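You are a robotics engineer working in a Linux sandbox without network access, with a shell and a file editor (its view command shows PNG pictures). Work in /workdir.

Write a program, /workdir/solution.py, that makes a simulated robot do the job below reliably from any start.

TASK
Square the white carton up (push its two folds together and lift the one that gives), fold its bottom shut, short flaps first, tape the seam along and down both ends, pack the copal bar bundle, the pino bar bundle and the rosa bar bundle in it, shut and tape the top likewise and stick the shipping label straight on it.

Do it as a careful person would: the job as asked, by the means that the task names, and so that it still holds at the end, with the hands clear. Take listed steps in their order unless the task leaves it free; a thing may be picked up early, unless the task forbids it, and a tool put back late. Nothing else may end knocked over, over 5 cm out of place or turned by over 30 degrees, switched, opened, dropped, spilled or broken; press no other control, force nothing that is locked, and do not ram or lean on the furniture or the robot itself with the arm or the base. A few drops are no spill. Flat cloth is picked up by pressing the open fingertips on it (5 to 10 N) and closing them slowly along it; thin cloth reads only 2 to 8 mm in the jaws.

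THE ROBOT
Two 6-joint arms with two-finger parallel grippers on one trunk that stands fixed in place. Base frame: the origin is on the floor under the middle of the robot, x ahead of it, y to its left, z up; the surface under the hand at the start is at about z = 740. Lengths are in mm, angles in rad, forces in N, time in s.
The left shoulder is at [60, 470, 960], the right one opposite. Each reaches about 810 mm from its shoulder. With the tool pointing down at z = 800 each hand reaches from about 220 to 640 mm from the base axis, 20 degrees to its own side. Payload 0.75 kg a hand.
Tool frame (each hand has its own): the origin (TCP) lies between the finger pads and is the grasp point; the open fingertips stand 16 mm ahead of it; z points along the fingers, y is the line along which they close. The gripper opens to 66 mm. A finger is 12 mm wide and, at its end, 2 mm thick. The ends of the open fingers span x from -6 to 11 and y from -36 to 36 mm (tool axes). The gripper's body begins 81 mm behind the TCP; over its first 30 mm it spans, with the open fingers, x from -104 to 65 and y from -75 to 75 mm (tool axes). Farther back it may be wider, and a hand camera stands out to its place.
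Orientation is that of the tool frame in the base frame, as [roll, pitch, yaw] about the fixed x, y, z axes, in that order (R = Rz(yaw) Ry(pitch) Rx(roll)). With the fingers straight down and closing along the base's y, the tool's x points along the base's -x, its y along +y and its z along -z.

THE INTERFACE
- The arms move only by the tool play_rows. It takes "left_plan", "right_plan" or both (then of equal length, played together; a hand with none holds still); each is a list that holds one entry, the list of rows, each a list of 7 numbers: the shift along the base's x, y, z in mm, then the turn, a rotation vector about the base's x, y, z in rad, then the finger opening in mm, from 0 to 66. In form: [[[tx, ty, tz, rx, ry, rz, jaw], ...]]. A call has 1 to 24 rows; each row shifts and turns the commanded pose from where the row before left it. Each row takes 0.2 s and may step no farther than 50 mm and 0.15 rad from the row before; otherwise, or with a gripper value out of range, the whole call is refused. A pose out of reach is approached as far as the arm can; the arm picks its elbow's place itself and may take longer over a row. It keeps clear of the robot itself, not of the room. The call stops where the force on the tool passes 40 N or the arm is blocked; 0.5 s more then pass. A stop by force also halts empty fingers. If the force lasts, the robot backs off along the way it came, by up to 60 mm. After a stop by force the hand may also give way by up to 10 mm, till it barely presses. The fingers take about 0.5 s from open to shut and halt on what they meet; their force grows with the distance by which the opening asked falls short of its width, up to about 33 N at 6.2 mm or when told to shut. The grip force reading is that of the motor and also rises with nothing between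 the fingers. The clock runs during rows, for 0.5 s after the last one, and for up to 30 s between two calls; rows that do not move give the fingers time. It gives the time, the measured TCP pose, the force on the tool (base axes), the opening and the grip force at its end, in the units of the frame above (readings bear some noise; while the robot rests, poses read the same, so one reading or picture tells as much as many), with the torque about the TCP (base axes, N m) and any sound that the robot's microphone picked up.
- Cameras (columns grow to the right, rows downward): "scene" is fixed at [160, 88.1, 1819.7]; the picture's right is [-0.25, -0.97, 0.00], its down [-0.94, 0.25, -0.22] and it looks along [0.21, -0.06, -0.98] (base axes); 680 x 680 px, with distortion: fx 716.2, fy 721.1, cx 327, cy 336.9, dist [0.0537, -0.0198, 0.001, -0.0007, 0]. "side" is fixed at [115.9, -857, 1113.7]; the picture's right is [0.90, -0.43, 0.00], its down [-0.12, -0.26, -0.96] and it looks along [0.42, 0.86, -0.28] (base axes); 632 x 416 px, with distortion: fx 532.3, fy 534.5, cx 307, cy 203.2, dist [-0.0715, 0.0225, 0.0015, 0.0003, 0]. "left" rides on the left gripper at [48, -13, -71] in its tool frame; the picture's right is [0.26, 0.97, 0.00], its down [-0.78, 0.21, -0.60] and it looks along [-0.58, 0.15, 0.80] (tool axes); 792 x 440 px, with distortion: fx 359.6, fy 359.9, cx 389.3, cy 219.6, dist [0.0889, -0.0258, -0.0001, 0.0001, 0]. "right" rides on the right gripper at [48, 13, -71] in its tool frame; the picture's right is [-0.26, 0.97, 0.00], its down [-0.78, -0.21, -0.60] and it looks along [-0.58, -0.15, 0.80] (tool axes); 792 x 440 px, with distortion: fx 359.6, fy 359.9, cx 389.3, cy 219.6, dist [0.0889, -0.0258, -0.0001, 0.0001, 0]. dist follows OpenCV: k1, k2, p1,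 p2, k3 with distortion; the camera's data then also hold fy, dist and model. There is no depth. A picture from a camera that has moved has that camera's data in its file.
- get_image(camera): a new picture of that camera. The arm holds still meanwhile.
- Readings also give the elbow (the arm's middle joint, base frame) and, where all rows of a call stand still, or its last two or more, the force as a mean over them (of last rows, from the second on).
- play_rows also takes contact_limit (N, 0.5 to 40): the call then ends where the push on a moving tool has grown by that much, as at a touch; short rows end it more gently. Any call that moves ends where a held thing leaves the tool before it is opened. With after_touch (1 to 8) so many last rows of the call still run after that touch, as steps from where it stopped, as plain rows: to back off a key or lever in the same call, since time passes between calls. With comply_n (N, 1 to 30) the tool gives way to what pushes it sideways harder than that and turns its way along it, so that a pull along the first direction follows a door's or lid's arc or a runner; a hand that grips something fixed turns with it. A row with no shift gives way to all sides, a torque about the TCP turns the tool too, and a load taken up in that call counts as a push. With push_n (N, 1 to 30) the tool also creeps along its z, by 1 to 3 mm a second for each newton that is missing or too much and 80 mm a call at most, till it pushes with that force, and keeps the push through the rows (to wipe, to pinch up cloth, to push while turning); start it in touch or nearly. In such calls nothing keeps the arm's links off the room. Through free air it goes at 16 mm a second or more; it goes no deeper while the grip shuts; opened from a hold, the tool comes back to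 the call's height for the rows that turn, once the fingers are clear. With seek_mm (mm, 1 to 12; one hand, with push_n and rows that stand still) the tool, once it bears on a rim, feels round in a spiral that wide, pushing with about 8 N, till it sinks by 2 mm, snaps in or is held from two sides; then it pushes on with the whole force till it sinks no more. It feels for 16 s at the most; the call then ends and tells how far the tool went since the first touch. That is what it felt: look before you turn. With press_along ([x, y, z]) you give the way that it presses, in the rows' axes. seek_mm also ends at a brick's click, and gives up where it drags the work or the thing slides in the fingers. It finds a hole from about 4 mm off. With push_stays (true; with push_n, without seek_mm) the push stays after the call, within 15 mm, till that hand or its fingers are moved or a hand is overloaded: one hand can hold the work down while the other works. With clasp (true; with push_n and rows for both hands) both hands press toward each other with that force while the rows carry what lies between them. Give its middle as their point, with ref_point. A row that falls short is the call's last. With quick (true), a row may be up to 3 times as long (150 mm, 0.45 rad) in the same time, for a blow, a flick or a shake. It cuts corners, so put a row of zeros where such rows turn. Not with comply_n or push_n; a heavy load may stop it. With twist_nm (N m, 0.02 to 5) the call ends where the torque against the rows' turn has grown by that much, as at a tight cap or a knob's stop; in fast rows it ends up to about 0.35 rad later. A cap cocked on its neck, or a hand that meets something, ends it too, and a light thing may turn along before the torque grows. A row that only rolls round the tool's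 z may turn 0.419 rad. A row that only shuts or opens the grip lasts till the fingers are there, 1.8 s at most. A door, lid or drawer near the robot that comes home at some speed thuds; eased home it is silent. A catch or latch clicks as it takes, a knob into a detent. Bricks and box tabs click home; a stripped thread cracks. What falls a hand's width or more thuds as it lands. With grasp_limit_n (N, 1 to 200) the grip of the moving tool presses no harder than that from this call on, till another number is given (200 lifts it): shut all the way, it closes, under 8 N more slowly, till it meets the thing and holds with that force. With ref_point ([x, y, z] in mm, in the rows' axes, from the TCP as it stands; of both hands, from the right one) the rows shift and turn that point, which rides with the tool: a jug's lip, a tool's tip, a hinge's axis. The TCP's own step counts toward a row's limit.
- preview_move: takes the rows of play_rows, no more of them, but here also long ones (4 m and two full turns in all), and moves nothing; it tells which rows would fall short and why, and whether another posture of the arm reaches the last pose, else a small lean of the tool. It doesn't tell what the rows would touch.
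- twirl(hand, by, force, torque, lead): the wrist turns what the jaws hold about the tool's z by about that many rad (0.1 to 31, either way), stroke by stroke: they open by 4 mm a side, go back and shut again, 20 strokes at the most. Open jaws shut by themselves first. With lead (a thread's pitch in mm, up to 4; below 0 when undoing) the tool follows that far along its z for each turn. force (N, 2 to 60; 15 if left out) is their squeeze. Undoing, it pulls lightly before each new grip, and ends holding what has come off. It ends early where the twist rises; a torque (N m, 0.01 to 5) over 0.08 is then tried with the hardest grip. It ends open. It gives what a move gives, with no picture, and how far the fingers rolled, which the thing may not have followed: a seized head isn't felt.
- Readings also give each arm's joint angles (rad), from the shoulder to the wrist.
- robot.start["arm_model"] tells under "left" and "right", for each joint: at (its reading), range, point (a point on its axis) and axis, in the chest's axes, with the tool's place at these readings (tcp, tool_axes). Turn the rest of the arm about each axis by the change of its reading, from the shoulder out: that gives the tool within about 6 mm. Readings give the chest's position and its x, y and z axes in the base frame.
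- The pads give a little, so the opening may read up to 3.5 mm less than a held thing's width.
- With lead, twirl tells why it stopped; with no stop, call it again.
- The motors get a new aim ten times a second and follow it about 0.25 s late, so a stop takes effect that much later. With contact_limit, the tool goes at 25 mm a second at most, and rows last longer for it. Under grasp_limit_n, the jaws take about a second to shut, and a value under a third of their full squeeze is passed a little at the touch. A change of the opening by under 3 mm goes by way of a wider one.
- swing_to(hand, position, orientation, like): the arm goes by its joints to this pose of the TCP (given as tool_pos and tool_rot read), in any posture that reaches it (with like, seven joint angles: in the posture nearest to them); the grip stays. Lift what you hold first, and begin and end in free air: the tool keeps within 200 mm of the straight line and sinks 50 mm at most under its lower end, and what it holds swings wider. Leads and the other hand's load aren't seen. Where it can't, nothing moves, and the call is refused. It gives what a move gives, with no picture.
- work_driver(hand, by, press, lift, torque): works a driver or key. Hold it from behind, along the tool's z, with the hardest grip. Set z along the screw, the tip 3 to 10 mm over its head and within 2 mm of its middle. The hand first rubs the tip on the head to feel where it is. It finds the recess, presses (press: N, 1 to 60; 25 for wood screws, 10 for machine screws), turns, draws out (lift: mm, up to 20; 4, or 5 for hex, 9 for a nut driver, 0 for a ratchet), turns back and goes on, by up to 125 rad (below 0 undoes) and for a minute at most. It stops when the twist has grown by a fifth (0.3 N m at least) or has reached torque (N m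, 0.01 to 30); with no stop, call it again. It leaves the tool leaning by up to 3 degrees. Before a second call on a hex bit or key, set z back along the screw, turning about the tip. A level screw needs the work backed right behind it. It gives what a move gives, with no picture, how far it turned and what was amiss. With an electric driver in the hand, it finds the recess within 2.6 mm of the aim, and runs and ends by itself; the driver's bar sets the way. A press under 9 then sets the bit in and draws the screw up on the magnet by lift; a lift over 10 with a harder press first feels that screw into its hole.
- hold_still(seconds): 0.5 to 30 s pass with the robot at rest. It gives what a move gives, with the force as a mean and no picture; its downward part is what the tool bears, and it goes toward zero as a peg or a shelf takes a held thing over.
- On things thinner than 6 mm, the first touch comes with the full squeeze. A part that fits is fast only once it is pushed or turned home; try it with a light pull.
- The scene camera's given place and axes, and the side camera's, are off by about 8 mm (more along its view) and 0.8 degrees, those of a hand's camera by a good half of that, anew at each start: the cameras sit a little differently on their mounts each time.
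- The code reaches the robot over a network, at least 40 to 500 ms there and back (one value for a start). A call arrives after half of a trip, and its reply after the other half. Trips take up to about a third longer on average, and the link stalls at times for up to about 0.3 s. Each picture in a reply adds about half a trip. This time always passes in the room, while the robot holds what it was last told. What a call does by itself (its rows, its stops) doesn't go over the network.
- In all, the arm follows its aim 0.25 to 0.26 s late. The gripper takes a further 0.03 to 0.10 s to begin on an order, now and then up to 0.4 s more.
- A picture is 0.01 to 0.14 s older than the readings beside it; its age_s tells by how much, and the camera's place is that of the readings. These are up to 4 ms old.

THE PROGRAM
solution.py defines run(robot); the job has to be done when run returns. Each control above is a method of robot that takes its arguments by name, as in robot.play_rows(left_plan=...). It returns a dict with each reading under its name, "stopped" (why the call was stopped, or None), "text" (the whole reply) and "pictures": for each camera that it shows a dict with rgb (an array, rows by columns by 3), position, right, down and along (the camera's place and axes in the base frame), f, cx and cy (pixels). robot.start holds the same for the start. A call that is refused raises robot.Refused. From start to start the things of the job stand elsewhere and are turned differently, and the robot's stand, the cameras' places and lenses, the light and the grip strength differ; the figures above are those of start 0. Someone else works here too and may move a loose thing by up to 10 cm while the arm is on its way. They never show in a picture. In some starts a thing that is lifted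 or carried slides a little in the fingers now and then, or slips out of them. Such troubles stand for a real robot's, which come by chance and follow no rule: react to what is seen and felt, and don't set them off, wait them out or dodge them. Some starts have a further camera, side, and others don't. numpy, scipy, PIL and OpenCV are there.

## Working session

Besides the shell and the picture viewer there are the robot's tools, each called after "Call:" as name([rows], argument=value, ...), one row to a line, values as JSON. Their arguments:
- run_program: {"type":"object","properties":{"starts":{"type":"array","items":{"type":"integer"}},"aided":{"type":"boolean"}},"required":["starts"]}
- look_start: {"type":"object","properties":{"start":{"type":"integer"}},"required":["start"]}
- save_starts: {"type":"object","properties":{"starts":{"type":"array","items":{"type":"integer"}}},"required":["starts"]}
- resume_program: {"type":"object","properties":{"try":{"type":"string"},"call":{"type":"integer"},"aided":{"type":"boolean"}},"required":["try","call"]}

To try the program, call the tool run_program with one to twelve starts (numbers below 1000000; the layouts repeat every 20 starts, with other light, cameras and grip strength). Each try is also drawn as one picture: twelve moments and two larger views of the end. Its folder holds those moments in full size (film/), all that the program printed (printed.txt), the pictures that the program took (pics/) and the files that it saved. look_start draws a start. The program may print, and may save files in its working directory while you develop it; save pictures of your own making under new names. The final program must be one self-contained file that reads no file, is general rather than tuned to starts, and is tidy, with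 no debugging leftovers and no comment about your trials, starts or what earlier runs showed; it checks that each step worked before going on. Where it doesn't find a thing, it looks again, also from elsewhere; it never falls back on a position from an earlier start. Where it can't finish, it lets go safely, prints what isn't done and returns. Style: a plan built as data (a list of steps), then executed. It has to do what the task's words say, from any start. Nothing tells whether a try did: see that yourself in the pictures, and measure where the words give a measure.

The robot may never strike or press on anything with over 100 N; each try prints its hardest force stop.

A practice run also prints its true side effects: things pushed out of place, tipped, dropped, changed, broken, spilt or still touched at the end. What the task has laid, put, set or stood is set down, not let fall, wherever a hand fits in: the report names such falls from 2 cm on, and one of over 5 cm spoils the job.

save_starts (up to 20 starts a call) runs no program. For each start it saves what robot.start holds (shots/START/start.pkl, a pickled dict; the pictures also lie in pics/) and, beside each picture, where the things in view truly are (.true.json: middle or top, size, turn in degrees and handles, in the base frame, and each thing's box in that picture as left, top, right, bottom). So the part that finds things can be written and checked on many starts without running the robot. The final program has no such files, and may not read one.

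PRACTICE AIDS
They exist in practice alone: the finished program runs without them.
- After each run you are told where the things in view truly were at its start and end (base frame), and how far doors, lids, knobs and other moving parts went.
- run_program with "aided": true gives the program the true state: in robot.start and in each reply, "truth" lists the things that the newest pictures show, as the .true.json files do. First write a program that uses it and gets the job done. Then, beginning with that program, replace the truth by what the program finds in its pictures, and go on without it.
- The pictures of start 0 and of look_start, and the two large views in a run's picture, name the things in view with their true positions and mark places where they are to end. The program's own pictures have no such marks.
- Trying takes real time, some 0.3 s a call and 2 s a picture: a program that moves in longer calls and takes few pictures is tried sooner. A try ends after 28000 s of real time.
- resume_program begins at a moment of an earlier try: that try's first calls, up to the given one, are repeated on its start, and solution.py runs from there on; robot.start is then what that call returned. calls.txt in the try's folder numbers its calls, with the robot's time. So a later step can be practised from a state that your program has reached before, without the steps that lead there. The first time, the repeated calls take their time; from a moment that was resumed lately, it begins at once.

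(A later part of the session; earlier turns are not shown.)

```bash
cd /workdir/dev && cat src/00_head.py src/05_shapes.py src/10_arm.py src/20_cam.py
```

```text
"""Erect, pack, seal and label a folding carton with two arms.

Lengths are in mm and poses are (position, rotation matrix) in the base frame.
The job is the list of steps PLAN at the end of the file; run() executes it.
"""
import collections
import copy
import functools
import itertools

import cv2
import numpy as np
from scipy import ndimage
from scipy.spatial.transform import Rotation

X, Y, Z = np.eye(3)
TABLE = 740.0


class Trouble(Exception):
    """A step did not have its effect."""


# ---------------------------------------------------------------- geometry

def vec(*a):
    return np.array(a[0] if len(a) == 1 else a, float)


def norm(v):
    return np.sqrt(np.einsum("...i,...i", v, v))


def largest(v):
    return functools.reduce(np.maximum, v.T).T


def unit(v):
    return vec(v) / norm(v)[..., None]


def sin(deg):
    return np.sin(np.radians(deg))


def cos(deg):
    return np.cos(np.radians(deg))


def heading(deg):
    return vec(cos(deg), sin(deg), 0)


def yaw_of(v):
    return float(np.degrees(np.arctan2(v[1], v[0])))


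def wrap(deg, period=360):
    return (deg + period / 2) % period - period / 2


def spin(rotvec):
    return cv2.Rodrigues(vec(rotvec))[0]


def rotvec(R):
    return Rotation.from_matrix(R).as_rotvec()


def turn(axis, deg):
    return spin(unit(axis) * np.radians(deg))


def frame(z, x):
    """The rotation with this z axis whose x axis lies nearest to x."""
    z = unit(z)
    x = unit(vec(x) - z * (z @ x))
    return np.stack([x, np.cross(z, x), z], 1)


def level(yaw):
    return about_z(np.radians(yaw))


def leaning(toward, tilt, x):
    """A tool that points down, tilted toward a level direction."""
    return frame(toward * sin(tilt) - Z * cos(tilt), x)


def fractions(count):
    return np.arange(1, count + 1) / count


def stride(a, b):
    """How far two poses lie apart, with a turn counted by the way that the wrist goes."""
    return max(norm(b[0] - a[0]), 220 * norm(rotvec(b[1] @ a[1].T)))


def changed(thing, **values):
    thing = copy.copy(thing)
    vars(thing).update(values)
    return thing


def about_y(a):
    c, s, o = np.cos(a), np.sin(a), 0 * a
    return vec([c, o, -s], [o, o + 1, o], [s, o, c]).T


def about_z(a):
    c, s, o = np.cos(a), np.sin(a), 0 * a
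    return vec([c, s, o], [-s, c, o], [o, o, o + 1]).T


class Block:
    """A cuboid: its middle, its half sizes, the colours that it shows and its axes."""

    def __init__(self, p, half, paints="", R=np.eye(3)):
        self.p, self.half, self.paints, self.R = vec(p), vec(half), paints, R

    def moved(self, p, R):
        return type(self)(p + R @ self.p, self.half, self.paints, R @ self.R)

    def excess(self, local):
        return np.abs(local) - self.half

    def distance(self, points):
        d = self.excess((points - self.p) @ self.R)
        return norm(np.maximum(d, 0)) + np.minimum(largest(d), 0)

    def points(self, step=1000):
        """A grid of points that fills the block; at the least, its corners."""
        lines = [np.linspace(-h, h, int(2 * h / step) + 2) if h > 2 else 0 for h in self.half]
        return self.p + np.stack(np.meshgrid(*lines), -1).reshape(-1, 3) @ self.R.T

    def depth(self, eye, rays):
        """How far each ray from the eye goes till it meets the block."""
        start, rays = (eye - self.p) @ self.R, rays @ self.R + 1e-9
        a, b = (-self.half - start) / rays, (self.half - start) / rays
        near, far = largest(np.minimum(a, b)), -largest(-np.maximum(a, b))
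        return np.where((near < far) & (near > 0), near, np.inf)

    def outline(self, eye, step=9):
        """Points on the outline, each with its direction; all in the block's own axes."""
        found = []
        for i, j, k in (0, 1, 2), (1, 2, 0), (2, 0, 1):
            for a, b in itertools.product((1, -1), repeat=2):
                if (a * eye[j] > self.half[j]) != (b * eye[k] > self.half[k]):
                    for t in spaced(self.half[i], step):
                        row = [0] * 6
                        row[i], row[j], row[k], row[3 + i] = t, a * self.half[j], b * self.half[k], 1
                        found.append(row)
        return found


class Drum(Block):
    """A cylinder about its z axis."""

    def excess(self, local):
        return np.stack([norm(local[..., :2]), np.abs(local[..., 2])], -1) - self.half[1:]

    def outline(self, eye, step=7):
        found, (radius, half) = [], self.half[1:]
        for side in 1, -1:
            for out in map(heading, spaced(180, np.degrees(step / radius))):
                if (out @ eye > radius) != (side * eye[2] > half):
                    found.append([*(out * radius + Z * side * half), -out[1], out[0], 0])
            out = heading(yaw_of(eye) + side * np.degrees(np.arccos(min(radius / norm(eye[:2]), 1))))
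            if norm(eye[:2]) > radius:
                found += [[*(out * radius + Z * t), *Z] for t in spaced(half, step)]
        return found


def spaced(half, step):
    return np.linspace(-half, half, int(2 * half / step) + 2)[1:-1]


# ---------------------------------------------------------------- arms

UPPER_ARM = vec(59.55, 0, 300)
FOREARM = 300.0
HAND = 199.8
TIP = 16.0
REACH = 598.0
JOINT_MIN = vec(-3.0, -1.7, 0.06, -3.0, 0.12, -3.02)
JOINT_MAX = vec(3.0, 1.19, 3.05, 3.0, 2.16, 3.02)
FRICTION = vec(3, 5, 5, 6, 4.5, 7) / 1000             # rad by which a joint stops short
LOAD_FRICTION = vec(0, 2.3, 1.2, 0, 0, 0) / 1000      # and more, per N m that it carries
COMPLIANCE = vec(5, 3.9, 1.7, 11, 4.5, 15) / 1000     # rad by which a joint yields per N m


class Arm:
    """Kinematics of one arm, with the joint offsets found by calibration."""

    def __init__(self, name, side):
        self.name = name
        self.side = side
        self.shoulder = vec(60, 470 * side, 960)
        self.offsets = np.zeros(6)   # true joint angles minus their readings
        self.read = None             # joint readings
        self.aim = None              # pose that the robot is being told
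        self.goal = None             # true pose that the hand is meant to have
        self.lead = np.zeros(6)      # way in which each joint last moved
        self.jaw = 66.0
        self.push = np.zeros(3)      # force that the fingertips are meant to exert
        self.carried = 0.0, Z        # weight in the hand and its place in the tool frame

    def chain(self, q):
        """A point and the direction of each joint axis, and the tool pose."""
        s = -self.side
        upper = about_z(s * q[0]) @ about_y(q[1])
        elbow = self.shoulder + upper @ UPPER_ARM
        fore = upper @ about_y(q[2]) @ about_z(s * q[3])
        wrist = elbow + FOREARM * fore[:, 2]
        R = fore @ about_y(q[4]) @ about_z(s * q[5])
        points = vec(self.shoulder, self.shoulder, elbow, wrist, wrist, wrist)
        axes = vec(s * Z, upper[:, 1], upper[:, 1], s * fore[:, 2], fore[:, 1], s * R[:, 2])
        return points, axes, (wrist + HAND * R[:, 2], R)

    def fk(self, q):
        return self.chain(q)[2]

    def ik(self, p, R):
        """The joint angles for a pose, or for each of a stack of poses."""
        s = -self.side
        w = p - HAND * R[..., 2] - self.shoulder
        upper, d = norm(UPPER_ARM), np.clip(norm(w), 50, 605)
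        pan, dip = np.arctan2(w[..., 1], w[..., 0]), np.arctan2(norm(w[..., :2]), w[..., 2])
        lift = dip - np.arccos((upper**2 + d**2 - FOREARM**2) / (2 * upper * d))
        lift -= np.arctan2(UPPER_ARM[0], UPPER_ARM[2])
        fore = dip + np.arccos((FOREARM**2 + d**2 - upper**2) / (2 * FOREARM * d))
        M = (about_y(-fore) @ about_z(-pan) @ R).T
        return vec(s * pan, lift, fore - lift, s * np.arctan2(M[2, 1], M[2, 0]),
                   np.arccos(np.clip(M[2, 2], -1, 1)), s * np.arctan2(M[1, 2], -M[0, 2])).T

    def slack(self, p, R):
        """How far a pose lies inside the arm's range, roughly in mm."""
        q = self.ik(p, R) - self.offsets
        stretch = norm(p - HAND * R[..., 2] - self.shoulder)
        return np.minimum(REACH - stretch, 300 * np.minimum(q - JOINT_MIN, JOINT_MAX - q).min(-1))

    def load(self, q, push):
        """Torque on each joint from the weights and from a push of the fingertips."""
        points, axes, (p, R) = self.chain(q)
        shoulder, elbow, wrist = points[1:4]
        forces = ((2, -7.8 * Z, 0.3 * shoulder + 0.7 * elbow), (3, -7.4 * Z, 0.35 * elbow + 0.65 * wrist),
                  (6, -7.3 * Z, wrist + R @ vec(-10, 0, 95)), (6, -push, p + TIP * R[:, 2]),
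                  (6, -self.carried[0] * Z, p + R @ self.carried[1]))
        return sum((np.cross(at - points, force) * axes).sum(1) * (np.arange(6) < joints)
                   for joints, force, at in forces) / 1000

    @property
    def pose(self):
        return self.fk(self.read + self.offsets)

    @property
    def tip(self):
        p, R = self.pose
        return p + TIP * R[:, 2]

    def toward(self, point):
        """The level direction from the shoulder to a point."""
        return heading(yaw_of(point - self.shoulder))

    def aim_for(self, p, R, push):
        """Take on a new goal; give the aim that makes up for the joints' friction and give."""
        q = self.ik(p, R)
        self.lead = np.clip(self.lead + (q - self.ik(*self.goal)) / 0.0015, -1, 1)
        self.goal, self.push = (p, R), push
        load = self.load(q, push)
        friction = FRICTION + LOAD_FRICTION * np.abs(load)
        return self.fk(q - self.offsets + friction * self.lead - COMPLIANCE * load)


# ---------------------------------------------------------------- cameras

PAINTS = {   # red, green over red and blue over red, where white card is (1, 1, 1)
    "card": (0.8, 1, 1), "bench": (0.52, 0.81, 0.65), "wrap": (0.68, 0.915, 0.85),
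    "copal": (0.78, 1.08, 1.13), "pino": (0.8, 0.95, 1.035), "rosa": (0.83, 0.9, 0.945),
    "slate": (0.3, 1.07, 1.17), "black": (0.2, 1, 1.02), "red": (0.6, 0.4, 0.36),
    "tape": (0.55, 0.65, 0.33), "green": (0.5, 1.35, 1.15), "blue": (0.55, 1.2, 1.55),
    "floor": (0.24, 0.89, 0.74)}


class View:
    """A picture, the place from which it was taken and how the arms then stood."""

    def __init__(self, name, picture, arms, origin):
        self.name = name
        self.arm = next((arm for arm in arms if arm.name == name), None)
        self.postures = {arm: (arm.read, arm.width) for arm in arms}
        self.rgb = np.ascontiguousarray(picture["rgb"], np.uint8)
        self.K = vec([picture["f"], 0, picture["cx"]],
                     [0, picture.get("fy", picture["f"]), picture["cy"]], [0, 0, 1])
        self.dist = vec(picture.get("dist", [0] * 5))
        self.p = origin + picture["position"]
        self.R = frame(picture["along"], picture["right"])
        self.mount = self.p, self.R
        if self.arm:
            self.read = self.arm.read
            p, R = self.arm.fk(self.read)
            self.mount = R.T @ (self.p - p), R.T @ self.R

    def correct(self, error):
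        """Apply the camera's mounting error and its arm's joint offsets."""
        self.p, self.R = self.mount[0] + error[:3], spin(error[3:]) @ self.mount[1]
        if self.arm:
            p, R = self.arm.fk(self.read + self.arm.offsets)
            self.p, self.R = p + R @ self.p, R @ self.R
        return self

    def bearings(self, pixels):
        n = cv2.undistortPoints(vec(pixels).reshape(-1, 1, 2), self.K, self.dist)[:, 0]
        return unit(np.c_[n, np.ones(len(n))])

    def project(self, points):
        c = (points - self.p) @ self.R
        depth = np.maximum(c[..., 2], 1e-3)
        x, y = c[..., 0] / depth, c[..., 1] / depth
        k1, k2, p1, p2, k3 = self.dist
        r2 = np.minimum(x * x + y * y, 2.5)
        s = 1 + r2 * (k1 + r2 * (k2 + r2 * k3)) + 2 * np.clip(p1 * y + p2 * x, -0.1, 0.1)
        return np.stack([x * s + p2 * r2, y * s + p1 * r2], -1) * self.K.diagonal()[:2] + self.K[:2, 2]

    def develop(self, white):
        """Name the colour of each pixel."""
        self.image = cv2.GaussianBlur(np.minimum(self.rgb / white, 255 / white.max()), (0, 0), 0.8) + 0.01
        shade = np.dstack([0.13 * np.log(self.image[..., 0]), self.image[..., 1:] / self.image[..., :1]])
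        self.paints = np.argmin([norm(shade - (0.13 * np.log(r), g, b)) for r, g, b in PAINTS.values()], 0)
        return self

    def arm_depth(self):
        """How far off an arm is in the way, for each square of 8 pixels."""
        rows, columns = np.mgrid[4:self.rgb.shape[0] + 4:8, 4:self.rgb.shape[1] + 4:8]
        rays = self.bearings(np.dstack([columns, rows])) @ self.R.T
        body = np.concatenate([whole_arm(arm, *posture) for arm, posture in self.postures.items()])
        offset, radius = body[:, :3] - self.p, body[:, 3] + 0.012 * norm(body[:, :3] - self.p)
        along = rays @ offset.T
        hit = (along > 0) & (norm(offset) > radius + 8) & (norm(offset) ** 2 - along**2 < radius**2)
        return np.where(hit, along, np.inf).min(1).reshape(rows.shape)

    def pixels(self, points):
        return np.clip(self.project(points), 0, vec(self.rgb.shape[1::-1]) - 1).T[::-1]

    def colours(self, points):
        pixels = self.pixels(points)
        return vec([ndimage.map_coordinates(self.image[..., k], pixels, order=1) for k in range(3)]).T

    def painted(self, points, paints):
        """Whether the picture shows each point in one of the named colours."""
        row, column = np.rint(self.pixels(points)).astype(int)
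        return np.isin(list(PAINTS), paints.split())[self.paints[row, column]].T

    def shows(self, points, screens=()):
        """Whether each point is in the picture, with neither the robot nor a screen before it."""
        row, column = self.pixels(points).astype(int)
        height, width, _ = self.rgb.shape
        depth, rays = norm(points - self.p), unit(points - self.p)
        seen = ((row > 3) & (row < height - 4) & (column > 3) & (column < width - 4)).T
        seen &= (rays @ self.R[:, 2] > 0.5) & (self.arm_depth[row // 8, column // 8].T > depth)
        for block in (STAND, *screens):
            seen[seen] = block.depth(self.p, rays[seen]) > depth[seen]
        return seen


def features(view):
    grey = cv2.cvtColor(view.rgb, cv2.COLOR_RGB2GRAY)
    grey = cv2.resize(grey, None, fx=2, fy=2, interpolation=cv2.INTER_CUBIC)
    keys, looks = cv2.SIFT_create(1500, contrastThreshold=0.015).detectAndCompute(grey, None)
    if len(keys) < 20:
        return None
    pixels = vec([k.pt for k in keys]) / 2 - 0.375
    return view.bearings(pixels), np.sqrt(looks / looks.sum(1, keepdims=True))


def shared_rays(a, b):
    """Bearings of the features that two pictures have in common."""
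    score = a[1] @ b[1].T
    best = score.argmax(1)
    second, first = np.partition(score, -2, axis=1)[:, -2:].T
    keep = (1 - first < 0.56 * (1 - second)) & (score.argmax(0)[best] == np.arange(len(best)))
    ra, rb = a[0][keep], b[0][best[keep]]
    if len(ra) < 15:
        return None
    _, agree = cv2.findEssentialMat(ra[:, :2] / ra[:, 2:], rb[:, :2] / rb[:, 2:], np.eye(3),
                                    cv2.RANSAC, 0.99, 1 / 400)
    if agree is None or np.count_nonzero(agree) < 14:
        return None
    pick = np.flatnonzero(agree)
    pick = pick[::len(pick) // 60 + 1]
    return ra[pick], rb[pick]


def fit_errors(views, arms):
    """Find the joint offsets and camera errors that make the rays of all views meet.

    Sets the arms' offsets; gives the errors by camera and the median miss in rad.
    """
    found = [features(v) for v in views]
    pairs = [(i, j, shared_rays(found[i], found[j]))
             for i, j in itertools.combinations(range(len(views)), 2) if found[i] and found[j]]
    pairs = [(np.full(len(r[0]), i), np.full(len(r[0]), j), *r) for i, j, r in pairs if r]
    if len(pairs) < len(views):
        raise Trouble("the pictures have too little in common")
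    i, j, ra, rb = (np.concatenate(column) for column in zip(*pairs))
    names = sorted({v.name for v in views})
    joint_spread = vec(20, 5, 5, 40, 40, 40) / 1000

    def errors(x):
        for arm, z in zip(arms, x.reshape(-1, 6)):
            arm.offsets = z * joint_spread
        on_hand = [arm.name for arm in arms]
        return {n: z * np.repeat([3, 0.006] if n in on_hand else [10, 0.012], 3)
                for n, z in zip(names, x.reshape(-1, 6)[len(arms):])}

    def misses(x):
        e = errors(x)
        p = vec([v.correct(e[v.name]).p for v in views])
        R = vec([v.R for v in views])
        a, b = np.einsum("nij,nj->ni", R[i], ra), np.einsum("nij,nj->ni", R[j], rb)
        na, nb = np.cross(p[j] - p[i], a), np.cross(p[j] - p[i], b)
        return (na * b).sum(1) / np.hypot(norm(na), norm(nb))

    x = np.zeros(6 * (len(arms) + len(names)))
    for scale in (0.06, 0.02, 0.008, 0.003, 0.0015, 0.001, 0.001, 0.001):
        r = misses(x)
        J = np.stack([(misses(x + 1e-4 * e) - r) / 1e-4 for e in np.eye(len(x))], 1)
        w = 0.1 / (scale**2 + r**2)
        x -= np.linalg.solve(J.T @ (J * w[:, None]) + np.eye(len(x)), J.T @ (r * w) + x)
    return errors(x), float(np.median(np.abs(misses(x))))
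```

```bash
cd /workdir/dev && cat src/30_rig.py src/35_room.py
```

```text
# ---------------------------------------------------------------- the robot

NO_PUSH = np.zeros(3)
CALL_ROWS = 24


class Way:
    """A waypoint of one hand: the TCP at p, or the fingertips at tip, or a shift by.

    Turn and jaw stay as they are if left out; the push ends unless it is given again.
    The hand goes there in a straight line, or with hop by any route through free air.
    leaves is a thing that the hand acts on, as it is meant to be by then.
    """

    def __init__(self, p=None, R=None, jaw=None, tip=None, by=None, push=NO_PUSH,
                 rows=1, speed=150, hop=False, leaves=None):
        self.p, self.R, self.jaw, self.tip, self.by, self.push = p, R, jaw, tip, by, push
        self.rows, self.speed, self.hop, self.leaves = rows, speed, hop, leaves

    def after(self, p, R, jaw, push=NO_PUSH):
        R = R if self.R is None else self.R
        if self.p is not None:
            p = self.p
        if self.tip is not None:
            p = self.tip - TIP * R[:, 2]
        if self.by is not None:
            p = p + self.by
        return p, R, jaw if self.jaw is None else self.jaw, push if self.push is None else self.push


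def stay(rows=1, jaw=None, leaves=None):
    return Way(jaw=jaw, push=None, rows=rows, speed=np.inf, leaves=leaves)


class Rig:
    """The robot, moved and read in true coordinates, and what it knows of the bench."""

    def __init__(self, robot):
        self.robot = robot
        self.left, self.right = self.arms = Arm("left", 1), Arm("right", -1)
        self.fixed_cameras = [c for c in ("scene", "side") if c in robot.start["pictures"]]
        self.camera_errors, self.whites = {}, {}
        self.origin = np.zeros(3)   # where the origin of the robot's readings lies
        self.album = []             # the views taken for the calibration
        self.things = {}
        self.bare = None            # which cells of BENCH_GRID were bare bench at first
        self.take(robot.start)
        self.rest_here()

    @property
    def carton(self):
        return self.things["carton"]

    @property
    def bench_front(self):
        return BENCH_GRID[np.argmax(self.bare.sum(1) > 60), 0, 0]

    def is_bare(self, points):
        cells = np.rint((points - BENCH_GRID[0, 0]) / CELL).astype(int)[:, :2]
        return self.bare[tuple(np.clip(cells, 0, vec(self.bare.shape) - 1).astype(int).T)].mean() > 0.95

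    def other(self, arm):
        return self.right if arm is self.left else self.left

    def note(self, thing):
        self.things[thing.name] = thing
        return thing

    def supposing(self, thing):
        return changed(self, things={**self.things, thing.name: thing})

    def blocks(self, *but):
        """All that stands on the bench, but for the named things."""
        return [block for name, thing in self.things.items() if name not in but for block in thing.blocks()]

    def shift_origin(self, shift):
        self.origin = self.origin + shift
        for arm in self.arms:
            arm.shoulder = arm.shoulder + shift
            arm.aim, arm.goal = ((p + shift, R) for p, R in (arm.aim, arm.goal))

    def take(self, reply):
        for arm in self.arms:
            R = Rotation.from_euler("xyz", reply[arm.name + "_tool_rot"]).as_matrix()
            arm.read = arm.ik(self.origin + reply[arm.name + "_tool_pos"], R)
            arm.width = reply[arm.name + "_gripper_width"]
            arm.force = vec(reply[arm.name + "_wrist_force"])

    def rest_here(self):
        self.unsure = {arm.name for arm in self.arms}
        for arm in self.arms:
            arm.aim, arm.goal, arm.push = arm.fk(arm.read), arm.pose, NO_PUSH

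    def call(self, control, **arguments):
        try:
            reply = getattr(self.robot, control)(**arguments)
        except self.robot.Refused as refusal:
            self.rest_here()
            raise Trouble(f"a move was refused ({refusal})") from refusal
        self.take(reply)
        if reply.get("stopped") or any("out of reach" in key for key in reply):
            self.rest_here()
            raise Trouble(f"a move was cut short ({reply['stopped'] or 'out of reach'})")

    def look(self, camera):
        picture = self.robot.get_image(camera=camera)["pictures"][camera]
        view = View(camera, picture, self.arms, self.origin).correct(self.camera_errors.get(camera, np.zeros(6)))
        return view.develop(self.whites[camera]) if self.whites else view

    def glance(self, *arms):
        """New pictures from the fixed cameras and from these hands."""
        self.call("hold_still", seconds=0.5)
        return [self.look(camera) for camera in (*self.fixed_cameras, *(arm.name for arm in arms))]

    def swing(self, arm, p, R):
        """Go to a pose by an absolute command, which also makes the aim known."""
        arm.aim = arm.aim_for(p, R, NO_PUSH)
        self.call("swing_to", hand=arm.name, position=(arm.aim[0] - self.origin).tolist(),
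                  orientation=Rotation.from_matrix(arm.aim[1]).as_euler("xyz").tolist(),
                  like=np.insert(arm.ik(*arm.aim), 2, 0).tolist())
        self.unsure.discard(arm.name)

    def play(self, paths, **options):
        """Follow {arm: [(p, R, jaw, push), ...]}, one entry a row."""
        for arm, path in paths.items():
            if min(arm.slack(*station[:2]) for station in path) < min(-4, arm.slack(*arm.goal) - 1):
                raise Trouble(f"the {arm.name} hand cannot reach there")
        rows = []
        for stations in zip(*paths.values()):
            steps = []
            for arm, (p, R, jaw, push) in zip(paths, stations):
                old, arm.aim, arm.jaw = arm.aim, arm.aim_for(p, R, push), jaw
                steps.append(np.r_[arm.aim[0] - old[0], rotvec(arm.aim[1] @ old[1].T), jaw])
            steps = vec(steps)
            parts = int(max(norm(steps[:, :3]).max() / 49, norm(steps[:, 3:6]).max() / 0.148)) + 1
            steps[:, :6] /= parts
            rows += [steps] * parts
        for first in range(0, len(rows), CALL_ROWS):
            plans = {arm.name + "_plan": [vec(rows[first:first + CALL_ROWS])[:, k].tolist()]
                     for k, arm in enumerate(paths)}
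            self.call("play_rows", **plans, **options)

    def follow(self, legs, **options):
        """Move through [{arm: Way}, ...] in straight lines."""
        paths = {arm: [(*arm.goal, arm.jaw, arm.push)] for arm in legs[0]}
        for leg in legs:
            ends = [(paths[arm][-1], way.after(*paths[arm][-1])) for arm, way in leg.items()]
            count = max(max(way.rows, int(np.ceil(stride(a, b) / (0.2 * way.speed) - 1e-6)))
                        for way, (a, b) in zip(leg.values(), ends))
            for path, (a, b) in zip(paths.values(), ends):
                path += [(a[0] + t * (b[0] - a[0]), spin(t * rotvec(b[1] @ a[1].T)) @ a[1],
                          b[2], a[3] + t * (b[3] - a[3])) for t in fractions(count)]
        self.play({arm: path[1:] for arm, path in paths.items()}, **options)

    def travel(self, leg):
        """Move to {arm: Way} through free air, by the plainest route that keeps clear."""
        routes, cargo = {}, {}
        for arm, way in leg.items():
            p, R, jaw, _ = way.after(*arm.goal, arm.jaw)
            routes[arm] = detours(arm, p, R, jaw, 250 if way.leaves else 500)
            if way.leaves:
                cargo[arm] = (way.leaves.points(30) - p) @ R
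        blocks = self.blocks(*(way.leaves.name for way in leg.values() if way.leaves))

        def timed(waiting, *picks):
            moves = {arm: routes[arm][pick] for arm, pick in zip(routes, picks)}
            if waiting:
                moves[waiting] = [stay()] * len(moves[self.other(waiting)]) + moves[waiting]
            return moves

        def margin(option, _):
            moves = timed(*option)
            return passage({arm: [stay()] + moves.get(arm, []) for arm in self.arms}, blocks, cargo)

        orders = (None, *leg) if len(leg) > 1 else (None,)
        options = mixes(orders, *(range(len(route)) for route in routes.values()))
        self.go(timed(*choose("move the hands", margin, options)))
        for arm in leg:
            if arm.name in self.unsure or norm(arm.pose[0] - arm.goal[0]) > 9:
                self.swing(arm, *arm.goal)

    def go(self, *phases, **options):
        """Move through phases of the form {arm: [Way, ...]}, the hands in step."""
        for phase in phases:
            legs = [dict(zip(phase, ways)) for ways in itertools.zip_longest(*phase.values(), fillvalue=stay())]
            for hops, some in itertools.groupby(legs, lambda leg: any(way.hop for way in leg.values())):
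                some = list(some)
                if hops:
                    for leg in some:
                        self.travel({arm: way for arm, way in leg.items() if way.hop})
                else:
                    self.follow(some, **options)
                self.things.update({way.leaves.name: way.leaves for leg in some for way in leg.values() if way.leaves})

    def park(self, *arms):
        arms = [arm for arm in arms if norm(arm.goal[0] - parked(arm)[0]) > 20]
        self.go({arm: [Way(*parked(arm), hop=True)] for arm in arms})

    def feel_down(self):
        """Lower the hands bit by bit till they rest on the bench; give their tips' heights over it."""
        free = {arm: arm.force[2] for arm in self.arms}
        for _ in range(7):
            self.go({arm: [Way(by=-1.5 * Z)] for arm in free})
            free = {arm: min(force, arm.force[2]) for arm, force in free.items() if arm.force[2] < force + 4.5}
        return {arm: np.clip(arm.tip[2] - TABLE, -4, 3) for arm in self.arms}


# ---------------------------------------------------------------- room to move

DOWN = frame(-Z, -X)
STAND = Block((-115, 0, 733), (300, 700, 100))
FINGER_BALLS = vec((2, 0, 9, 6), (3, 4, -8, 8), (6, 8, -28, 11), (9, 11, -50, 14), (10, 14, -72, 17))
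HAND_BALLS = vec(*((0, y, -96, 15) for y in (-60, -35, 35, 60)),
                 *((x, y, -96, 15) for x in (-20, 20) for y in (-25, 0, 25)),
                 (48, 13, -83, 17), (48, -13, -83, 17), (-52, 0, -118, 22), (-84, 0, -108, 24),
                 (0, 0, -130, 32), (0, 0, -165, 28), (0, 0, -200, 32))
FOREARM_BALLS = 7
AMPLE = 10   # mm of room beyond which no better variant is sought


def parked(arm):
    return vec(320, 500 * arm.side, 1060), DOWN


def poses(arm, route, count=0):
    """Positions, rotations and jaws along a list of ways, kept up for at least count entries."""
    states = [(*arm.goal, arm.jaw, NO_PUSH)]
    for way in route + [stay()] * (count - len(route)):
        states.append(way.after(*states[-1]))
    return [vec(column) for column in zip(*states[1:])][:3]


def balls(arm, p, R, jaw, cargo=None):
    """Spheres (x, y, z, radius) for the forearm, hand, fingers and cargo in each of the poses."""
    finger = FINGER_BALLS + np.outer(jaw, [0, 0.5, 0, 0])[:, None]
    parts = [np.tile(HAND_BALLS, (len(p), 1, 1)), finger, finger * [1, -1, 1, 1]]
    if cargo is not None:
        parts.append(np.tile(np.insert(cargo, 3, 5, axis=1), (len(p), 1, 1)))
    hand = np.concatenate(parts, 1)
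    hand[..., :3] = p[:, None] + hand[..., :3] @ R.transpose(0, 2, 1)
    q = arm.ik(p, R)
    elbow = arm.shoulder + about_z(-arm.side * q[:, 0]) @ about_y(q[:, 1]) @ UPPER_ARM
    fore = np.linspace(elbow, p - HAND * R[..., 2], FOREARM_BALLS, endpoint=False, axis=1)
    return np.concatenate([np.insert(fore, 3, 30, axis=2), hand], 1)


def whole_arm(arm, read, jaw):
    """Spheres that cover all of an arm at those readings, with no gaps between them."""
    joints, _, (p, R) = arm.chain(read + arm.offsets)
    body = balls(arm, p[None], R[None], [jaw])[0]
    fingers = [np.linspace([*(p + R @ (2, side * (jaw / 2 + 1), 11)), 6.5],
                           [*(p + R @ (0, side * (jaw / 2 + 20), -70)), 24], 16) for side in (1, -1)]
    limbs = [np.linspace([*a, 45], [*b, 45], 9) for a, b in zip((joints[0] - 130 * Z, *joints[1:3]), joints[1:4])]
    return np.concatenate([body[FOREARM_BALLS:FOREARM_BALLS + len(HAND_BALLS)], *fingers, *limbs])


def clearance(thing, blocks):
    """The gap between a thing and the nearest of the blocks, if that is less than 60 mm."""
    points = thing.points()
    size = norm(points - thing.p).max() + 60
    return min([60] + [block.distance(points).min() for block in blocks if block.distance(thing.p) < size])


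def margins(ways, blocks=(), touched=(), cargo=None):
    """Yield the margins, in mm, by which {arm: [Way, ...]} stay in reach and clear of things.

    Fingers and cargo, but no other part, may meet the bench and the blocks that are touched.
    """
    count, bodies = max(map(len, ways.values())), []
    for arm, route in ways.items():
        p, R, jaw = poses(arm, route, count)
        yield arm.slack(p, R)
        q = arm.ik(p, R)
        leaps = np.abs(np.diff(q, axis=0, prepend=q[:1]))
        leaps[[i for i, way in enumerate(route) if way.hop]] = 0
        yield 60 * (1.6 - leaps)
        bodies.append(balls(arm, p, R, jaw, (cargo or {}).get(arm)))
    for body in bodies:
        bare = body[:, :FOREARM_BALLS + len(HAND_BALLS)]
        yield 4 * (bare[..., 2] - bare[..., 3] - TABLE)   # heights are known best
        for some, part in ((STAND, *blocks), body), (touched, bare):
            for block in some:
                yield block.distance(part[..., :3]) - part[..., 3]
    for a, b in itertools.combinations(bodies, 2):
        yield norm(a[:, :, None, :3] - b[:, None, :, :3]) - a[:, :, None, 3] - b[:, None, :, 3] - 6


def passage(ways, blocks, cargo):
    """The least margin of a move, where a tight place at its very start or end is no fault."""
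    steps = np.max([norm(np.diff(poses(arm, route, max(map(len, ways.values())))[0], axis=0))
                    for arm, route in ways.items()], 0)
    gone = np.r_[0, np.cumsum(steps + 5)]
    near_start, near_end = np.clip(1.5 - gone / 60, 0, 1), np.clip(1.5 - (gone[-1] - gone) / 60, 0, 1)
    least = np.inf
    for margin in margins(ways, blocks, cargo=cargo):
        m = margin.reshape(len(gone), -1).min(1)
        excuse = np.maximum(np.maximum(near_start, m == m[0]) * max(12 - m[0], 0),
                            np.maximum(near_end, m == m[-1]) * max(12 - m[-1], 0))
        least = min(least, (m + excuse).min())
    return least


def within_reach(arm, p, R):
    """The pose, or one near it that the arm can take."""
    stretch = p - HAND * R[:, 2] - arm.shoulder
    q = arm.ik(p - unit(stretch) * max(norm(stretch) - REACH + 14, 0), R) - arm.offsets
    return arm.fk(np.clip(q, JOINT_MIN + 0.045, JOINT_MAX - 0.045) + arm.offsets)


def detours(arm, p, R, jaw, speed):
    """Routes of a free hand to a pose, turning its joints evenly, the plainest first."""
    def lifted(p, R, up, back=0):
        return within_reach(arm, p + Z * up + unit((parked(arm)[0] - p) * [1, 1, 0] + 1e-3) * back, R)

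    def through(*vias):
        route, stops = [], (arm.goal, *vias, (p, R))
        for a, b in zip(stops, stops[1:]):
            qa, qb = arm.ik(*a), arm.ik(*b)
            count = int(norm((qb - qa) * [1.3, 1.3, 1, 0.8, 1, 0.8]) / 0.13) + 1
            for t in fractions(count):
                here = arm.fk(qa + t * (qb - qa))
                sag = a[0][2] + t * (b[0][2] - a[0][2]) - here[0][2]
                route.append(Way(*(lifted(*here, sag) if sag > 2 else here), jaw, speed=speed))
        return route

    here = arm.goal
    return [through(), through(lifted(*here, 70), lifted(p, R, 50)),
            through(lifted(*here, 160), lifted(p, R, 130)),
            through(lifted(*here, 50), lifted(*here, 110, 130), lifted(p, R, 110, 130), lifted(p, R, 50)),
            through(lifted(*here, 90), lifted(*here, 150, 90), parked(arm), lifted(p, R, 150, 90), lifted(p, R, 70))]


def best(margin, options, enough=-np.inf):
    """The first of the options with ample room, or else the one with the most, and that room.

    margin(option, enough) may cut its work short once it knows that it gives less than enough.
    """
    found, most = None, -np.inf
    for option in options:
        room = margin(option, max(most, enough))
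        if room > most:
            found, most = option, room
        if most >= AMPLE:
            break
    return found, most


def least(rooms, enough):
    found = np.inf
    for room in rooms:
        found = min(found, np.min(room))
        if found <= enough:
            break
    return found


def choose(what, margin, options):
    option, room = best(margin, options)
    if room < -3:
        raise Trouble(f"there is no room to {what}")
    return option


def mixes(*choices):
    """All combinations of the choices, those of early entries first."""
    picks = sorted(itertools.product(*(range(len(c)) for c in choices)), key=sum)
    return [tuple(c[i] for c, i in zip(choices, pick)) for pick in picks]


class Motion:
    """One thing to do with the hands, in variants.

    Put before a function that yields its phases, whose last arguments are picked from the choices.
    """

    def __init__(self, purpose, *choices, touches=()):
        self.purpose, self.options, self.touches = purpose, mixes(*choices), touches

    def __call__(self, phases):
        self.phases = phases
        return self

    def rooms(self, rig, *arguments):
        ways = {}
        for phase in self.phases(rig, *arguments):
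            done = max(map(len, ways.values()), default=0)
            for arm, route in phase.items():
                before = ways.get(arm, route[:1] * done)
                ways[arm] = before + [stay()] * (done - len(before)) + route
        states = dict.fromkeys(way.leaves for route in ways.values() for way in route if way.leaves)
        moved = {thing.name for thing in states}
        blocks = rig.blocks(*moved, *self.touches)
        yield from margins(ways, blocks, [b for name in self.touches for b in rig.things[name].firm_blocks()])
        for name in moved:
            excuse = max(AMPLE - clearance(rig.things[name], blocks + [STAND]), 0)
            yield from (clearance(thing, blocks + [STAND]) + excuse for thing in states if thing.name == name)

    def margin(self, rig, *arguments):
        return lambda option, enough: least(self.rooms(rig, *arguments, *option), enough)

    def room(self, rig, *arguments, enough=-np.inf):
        return best(self.margin(rig, *arguments), self.options, enough)[1]

    def variant(self, rig, *arguments):
        return choose(self.purpose, self.margin(rig, *arguments), self.options)

    def plan(self, rig, *arguments):
        return list(self.phases(rig, *arguments, *self.variant(rig, *arguments)))
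```

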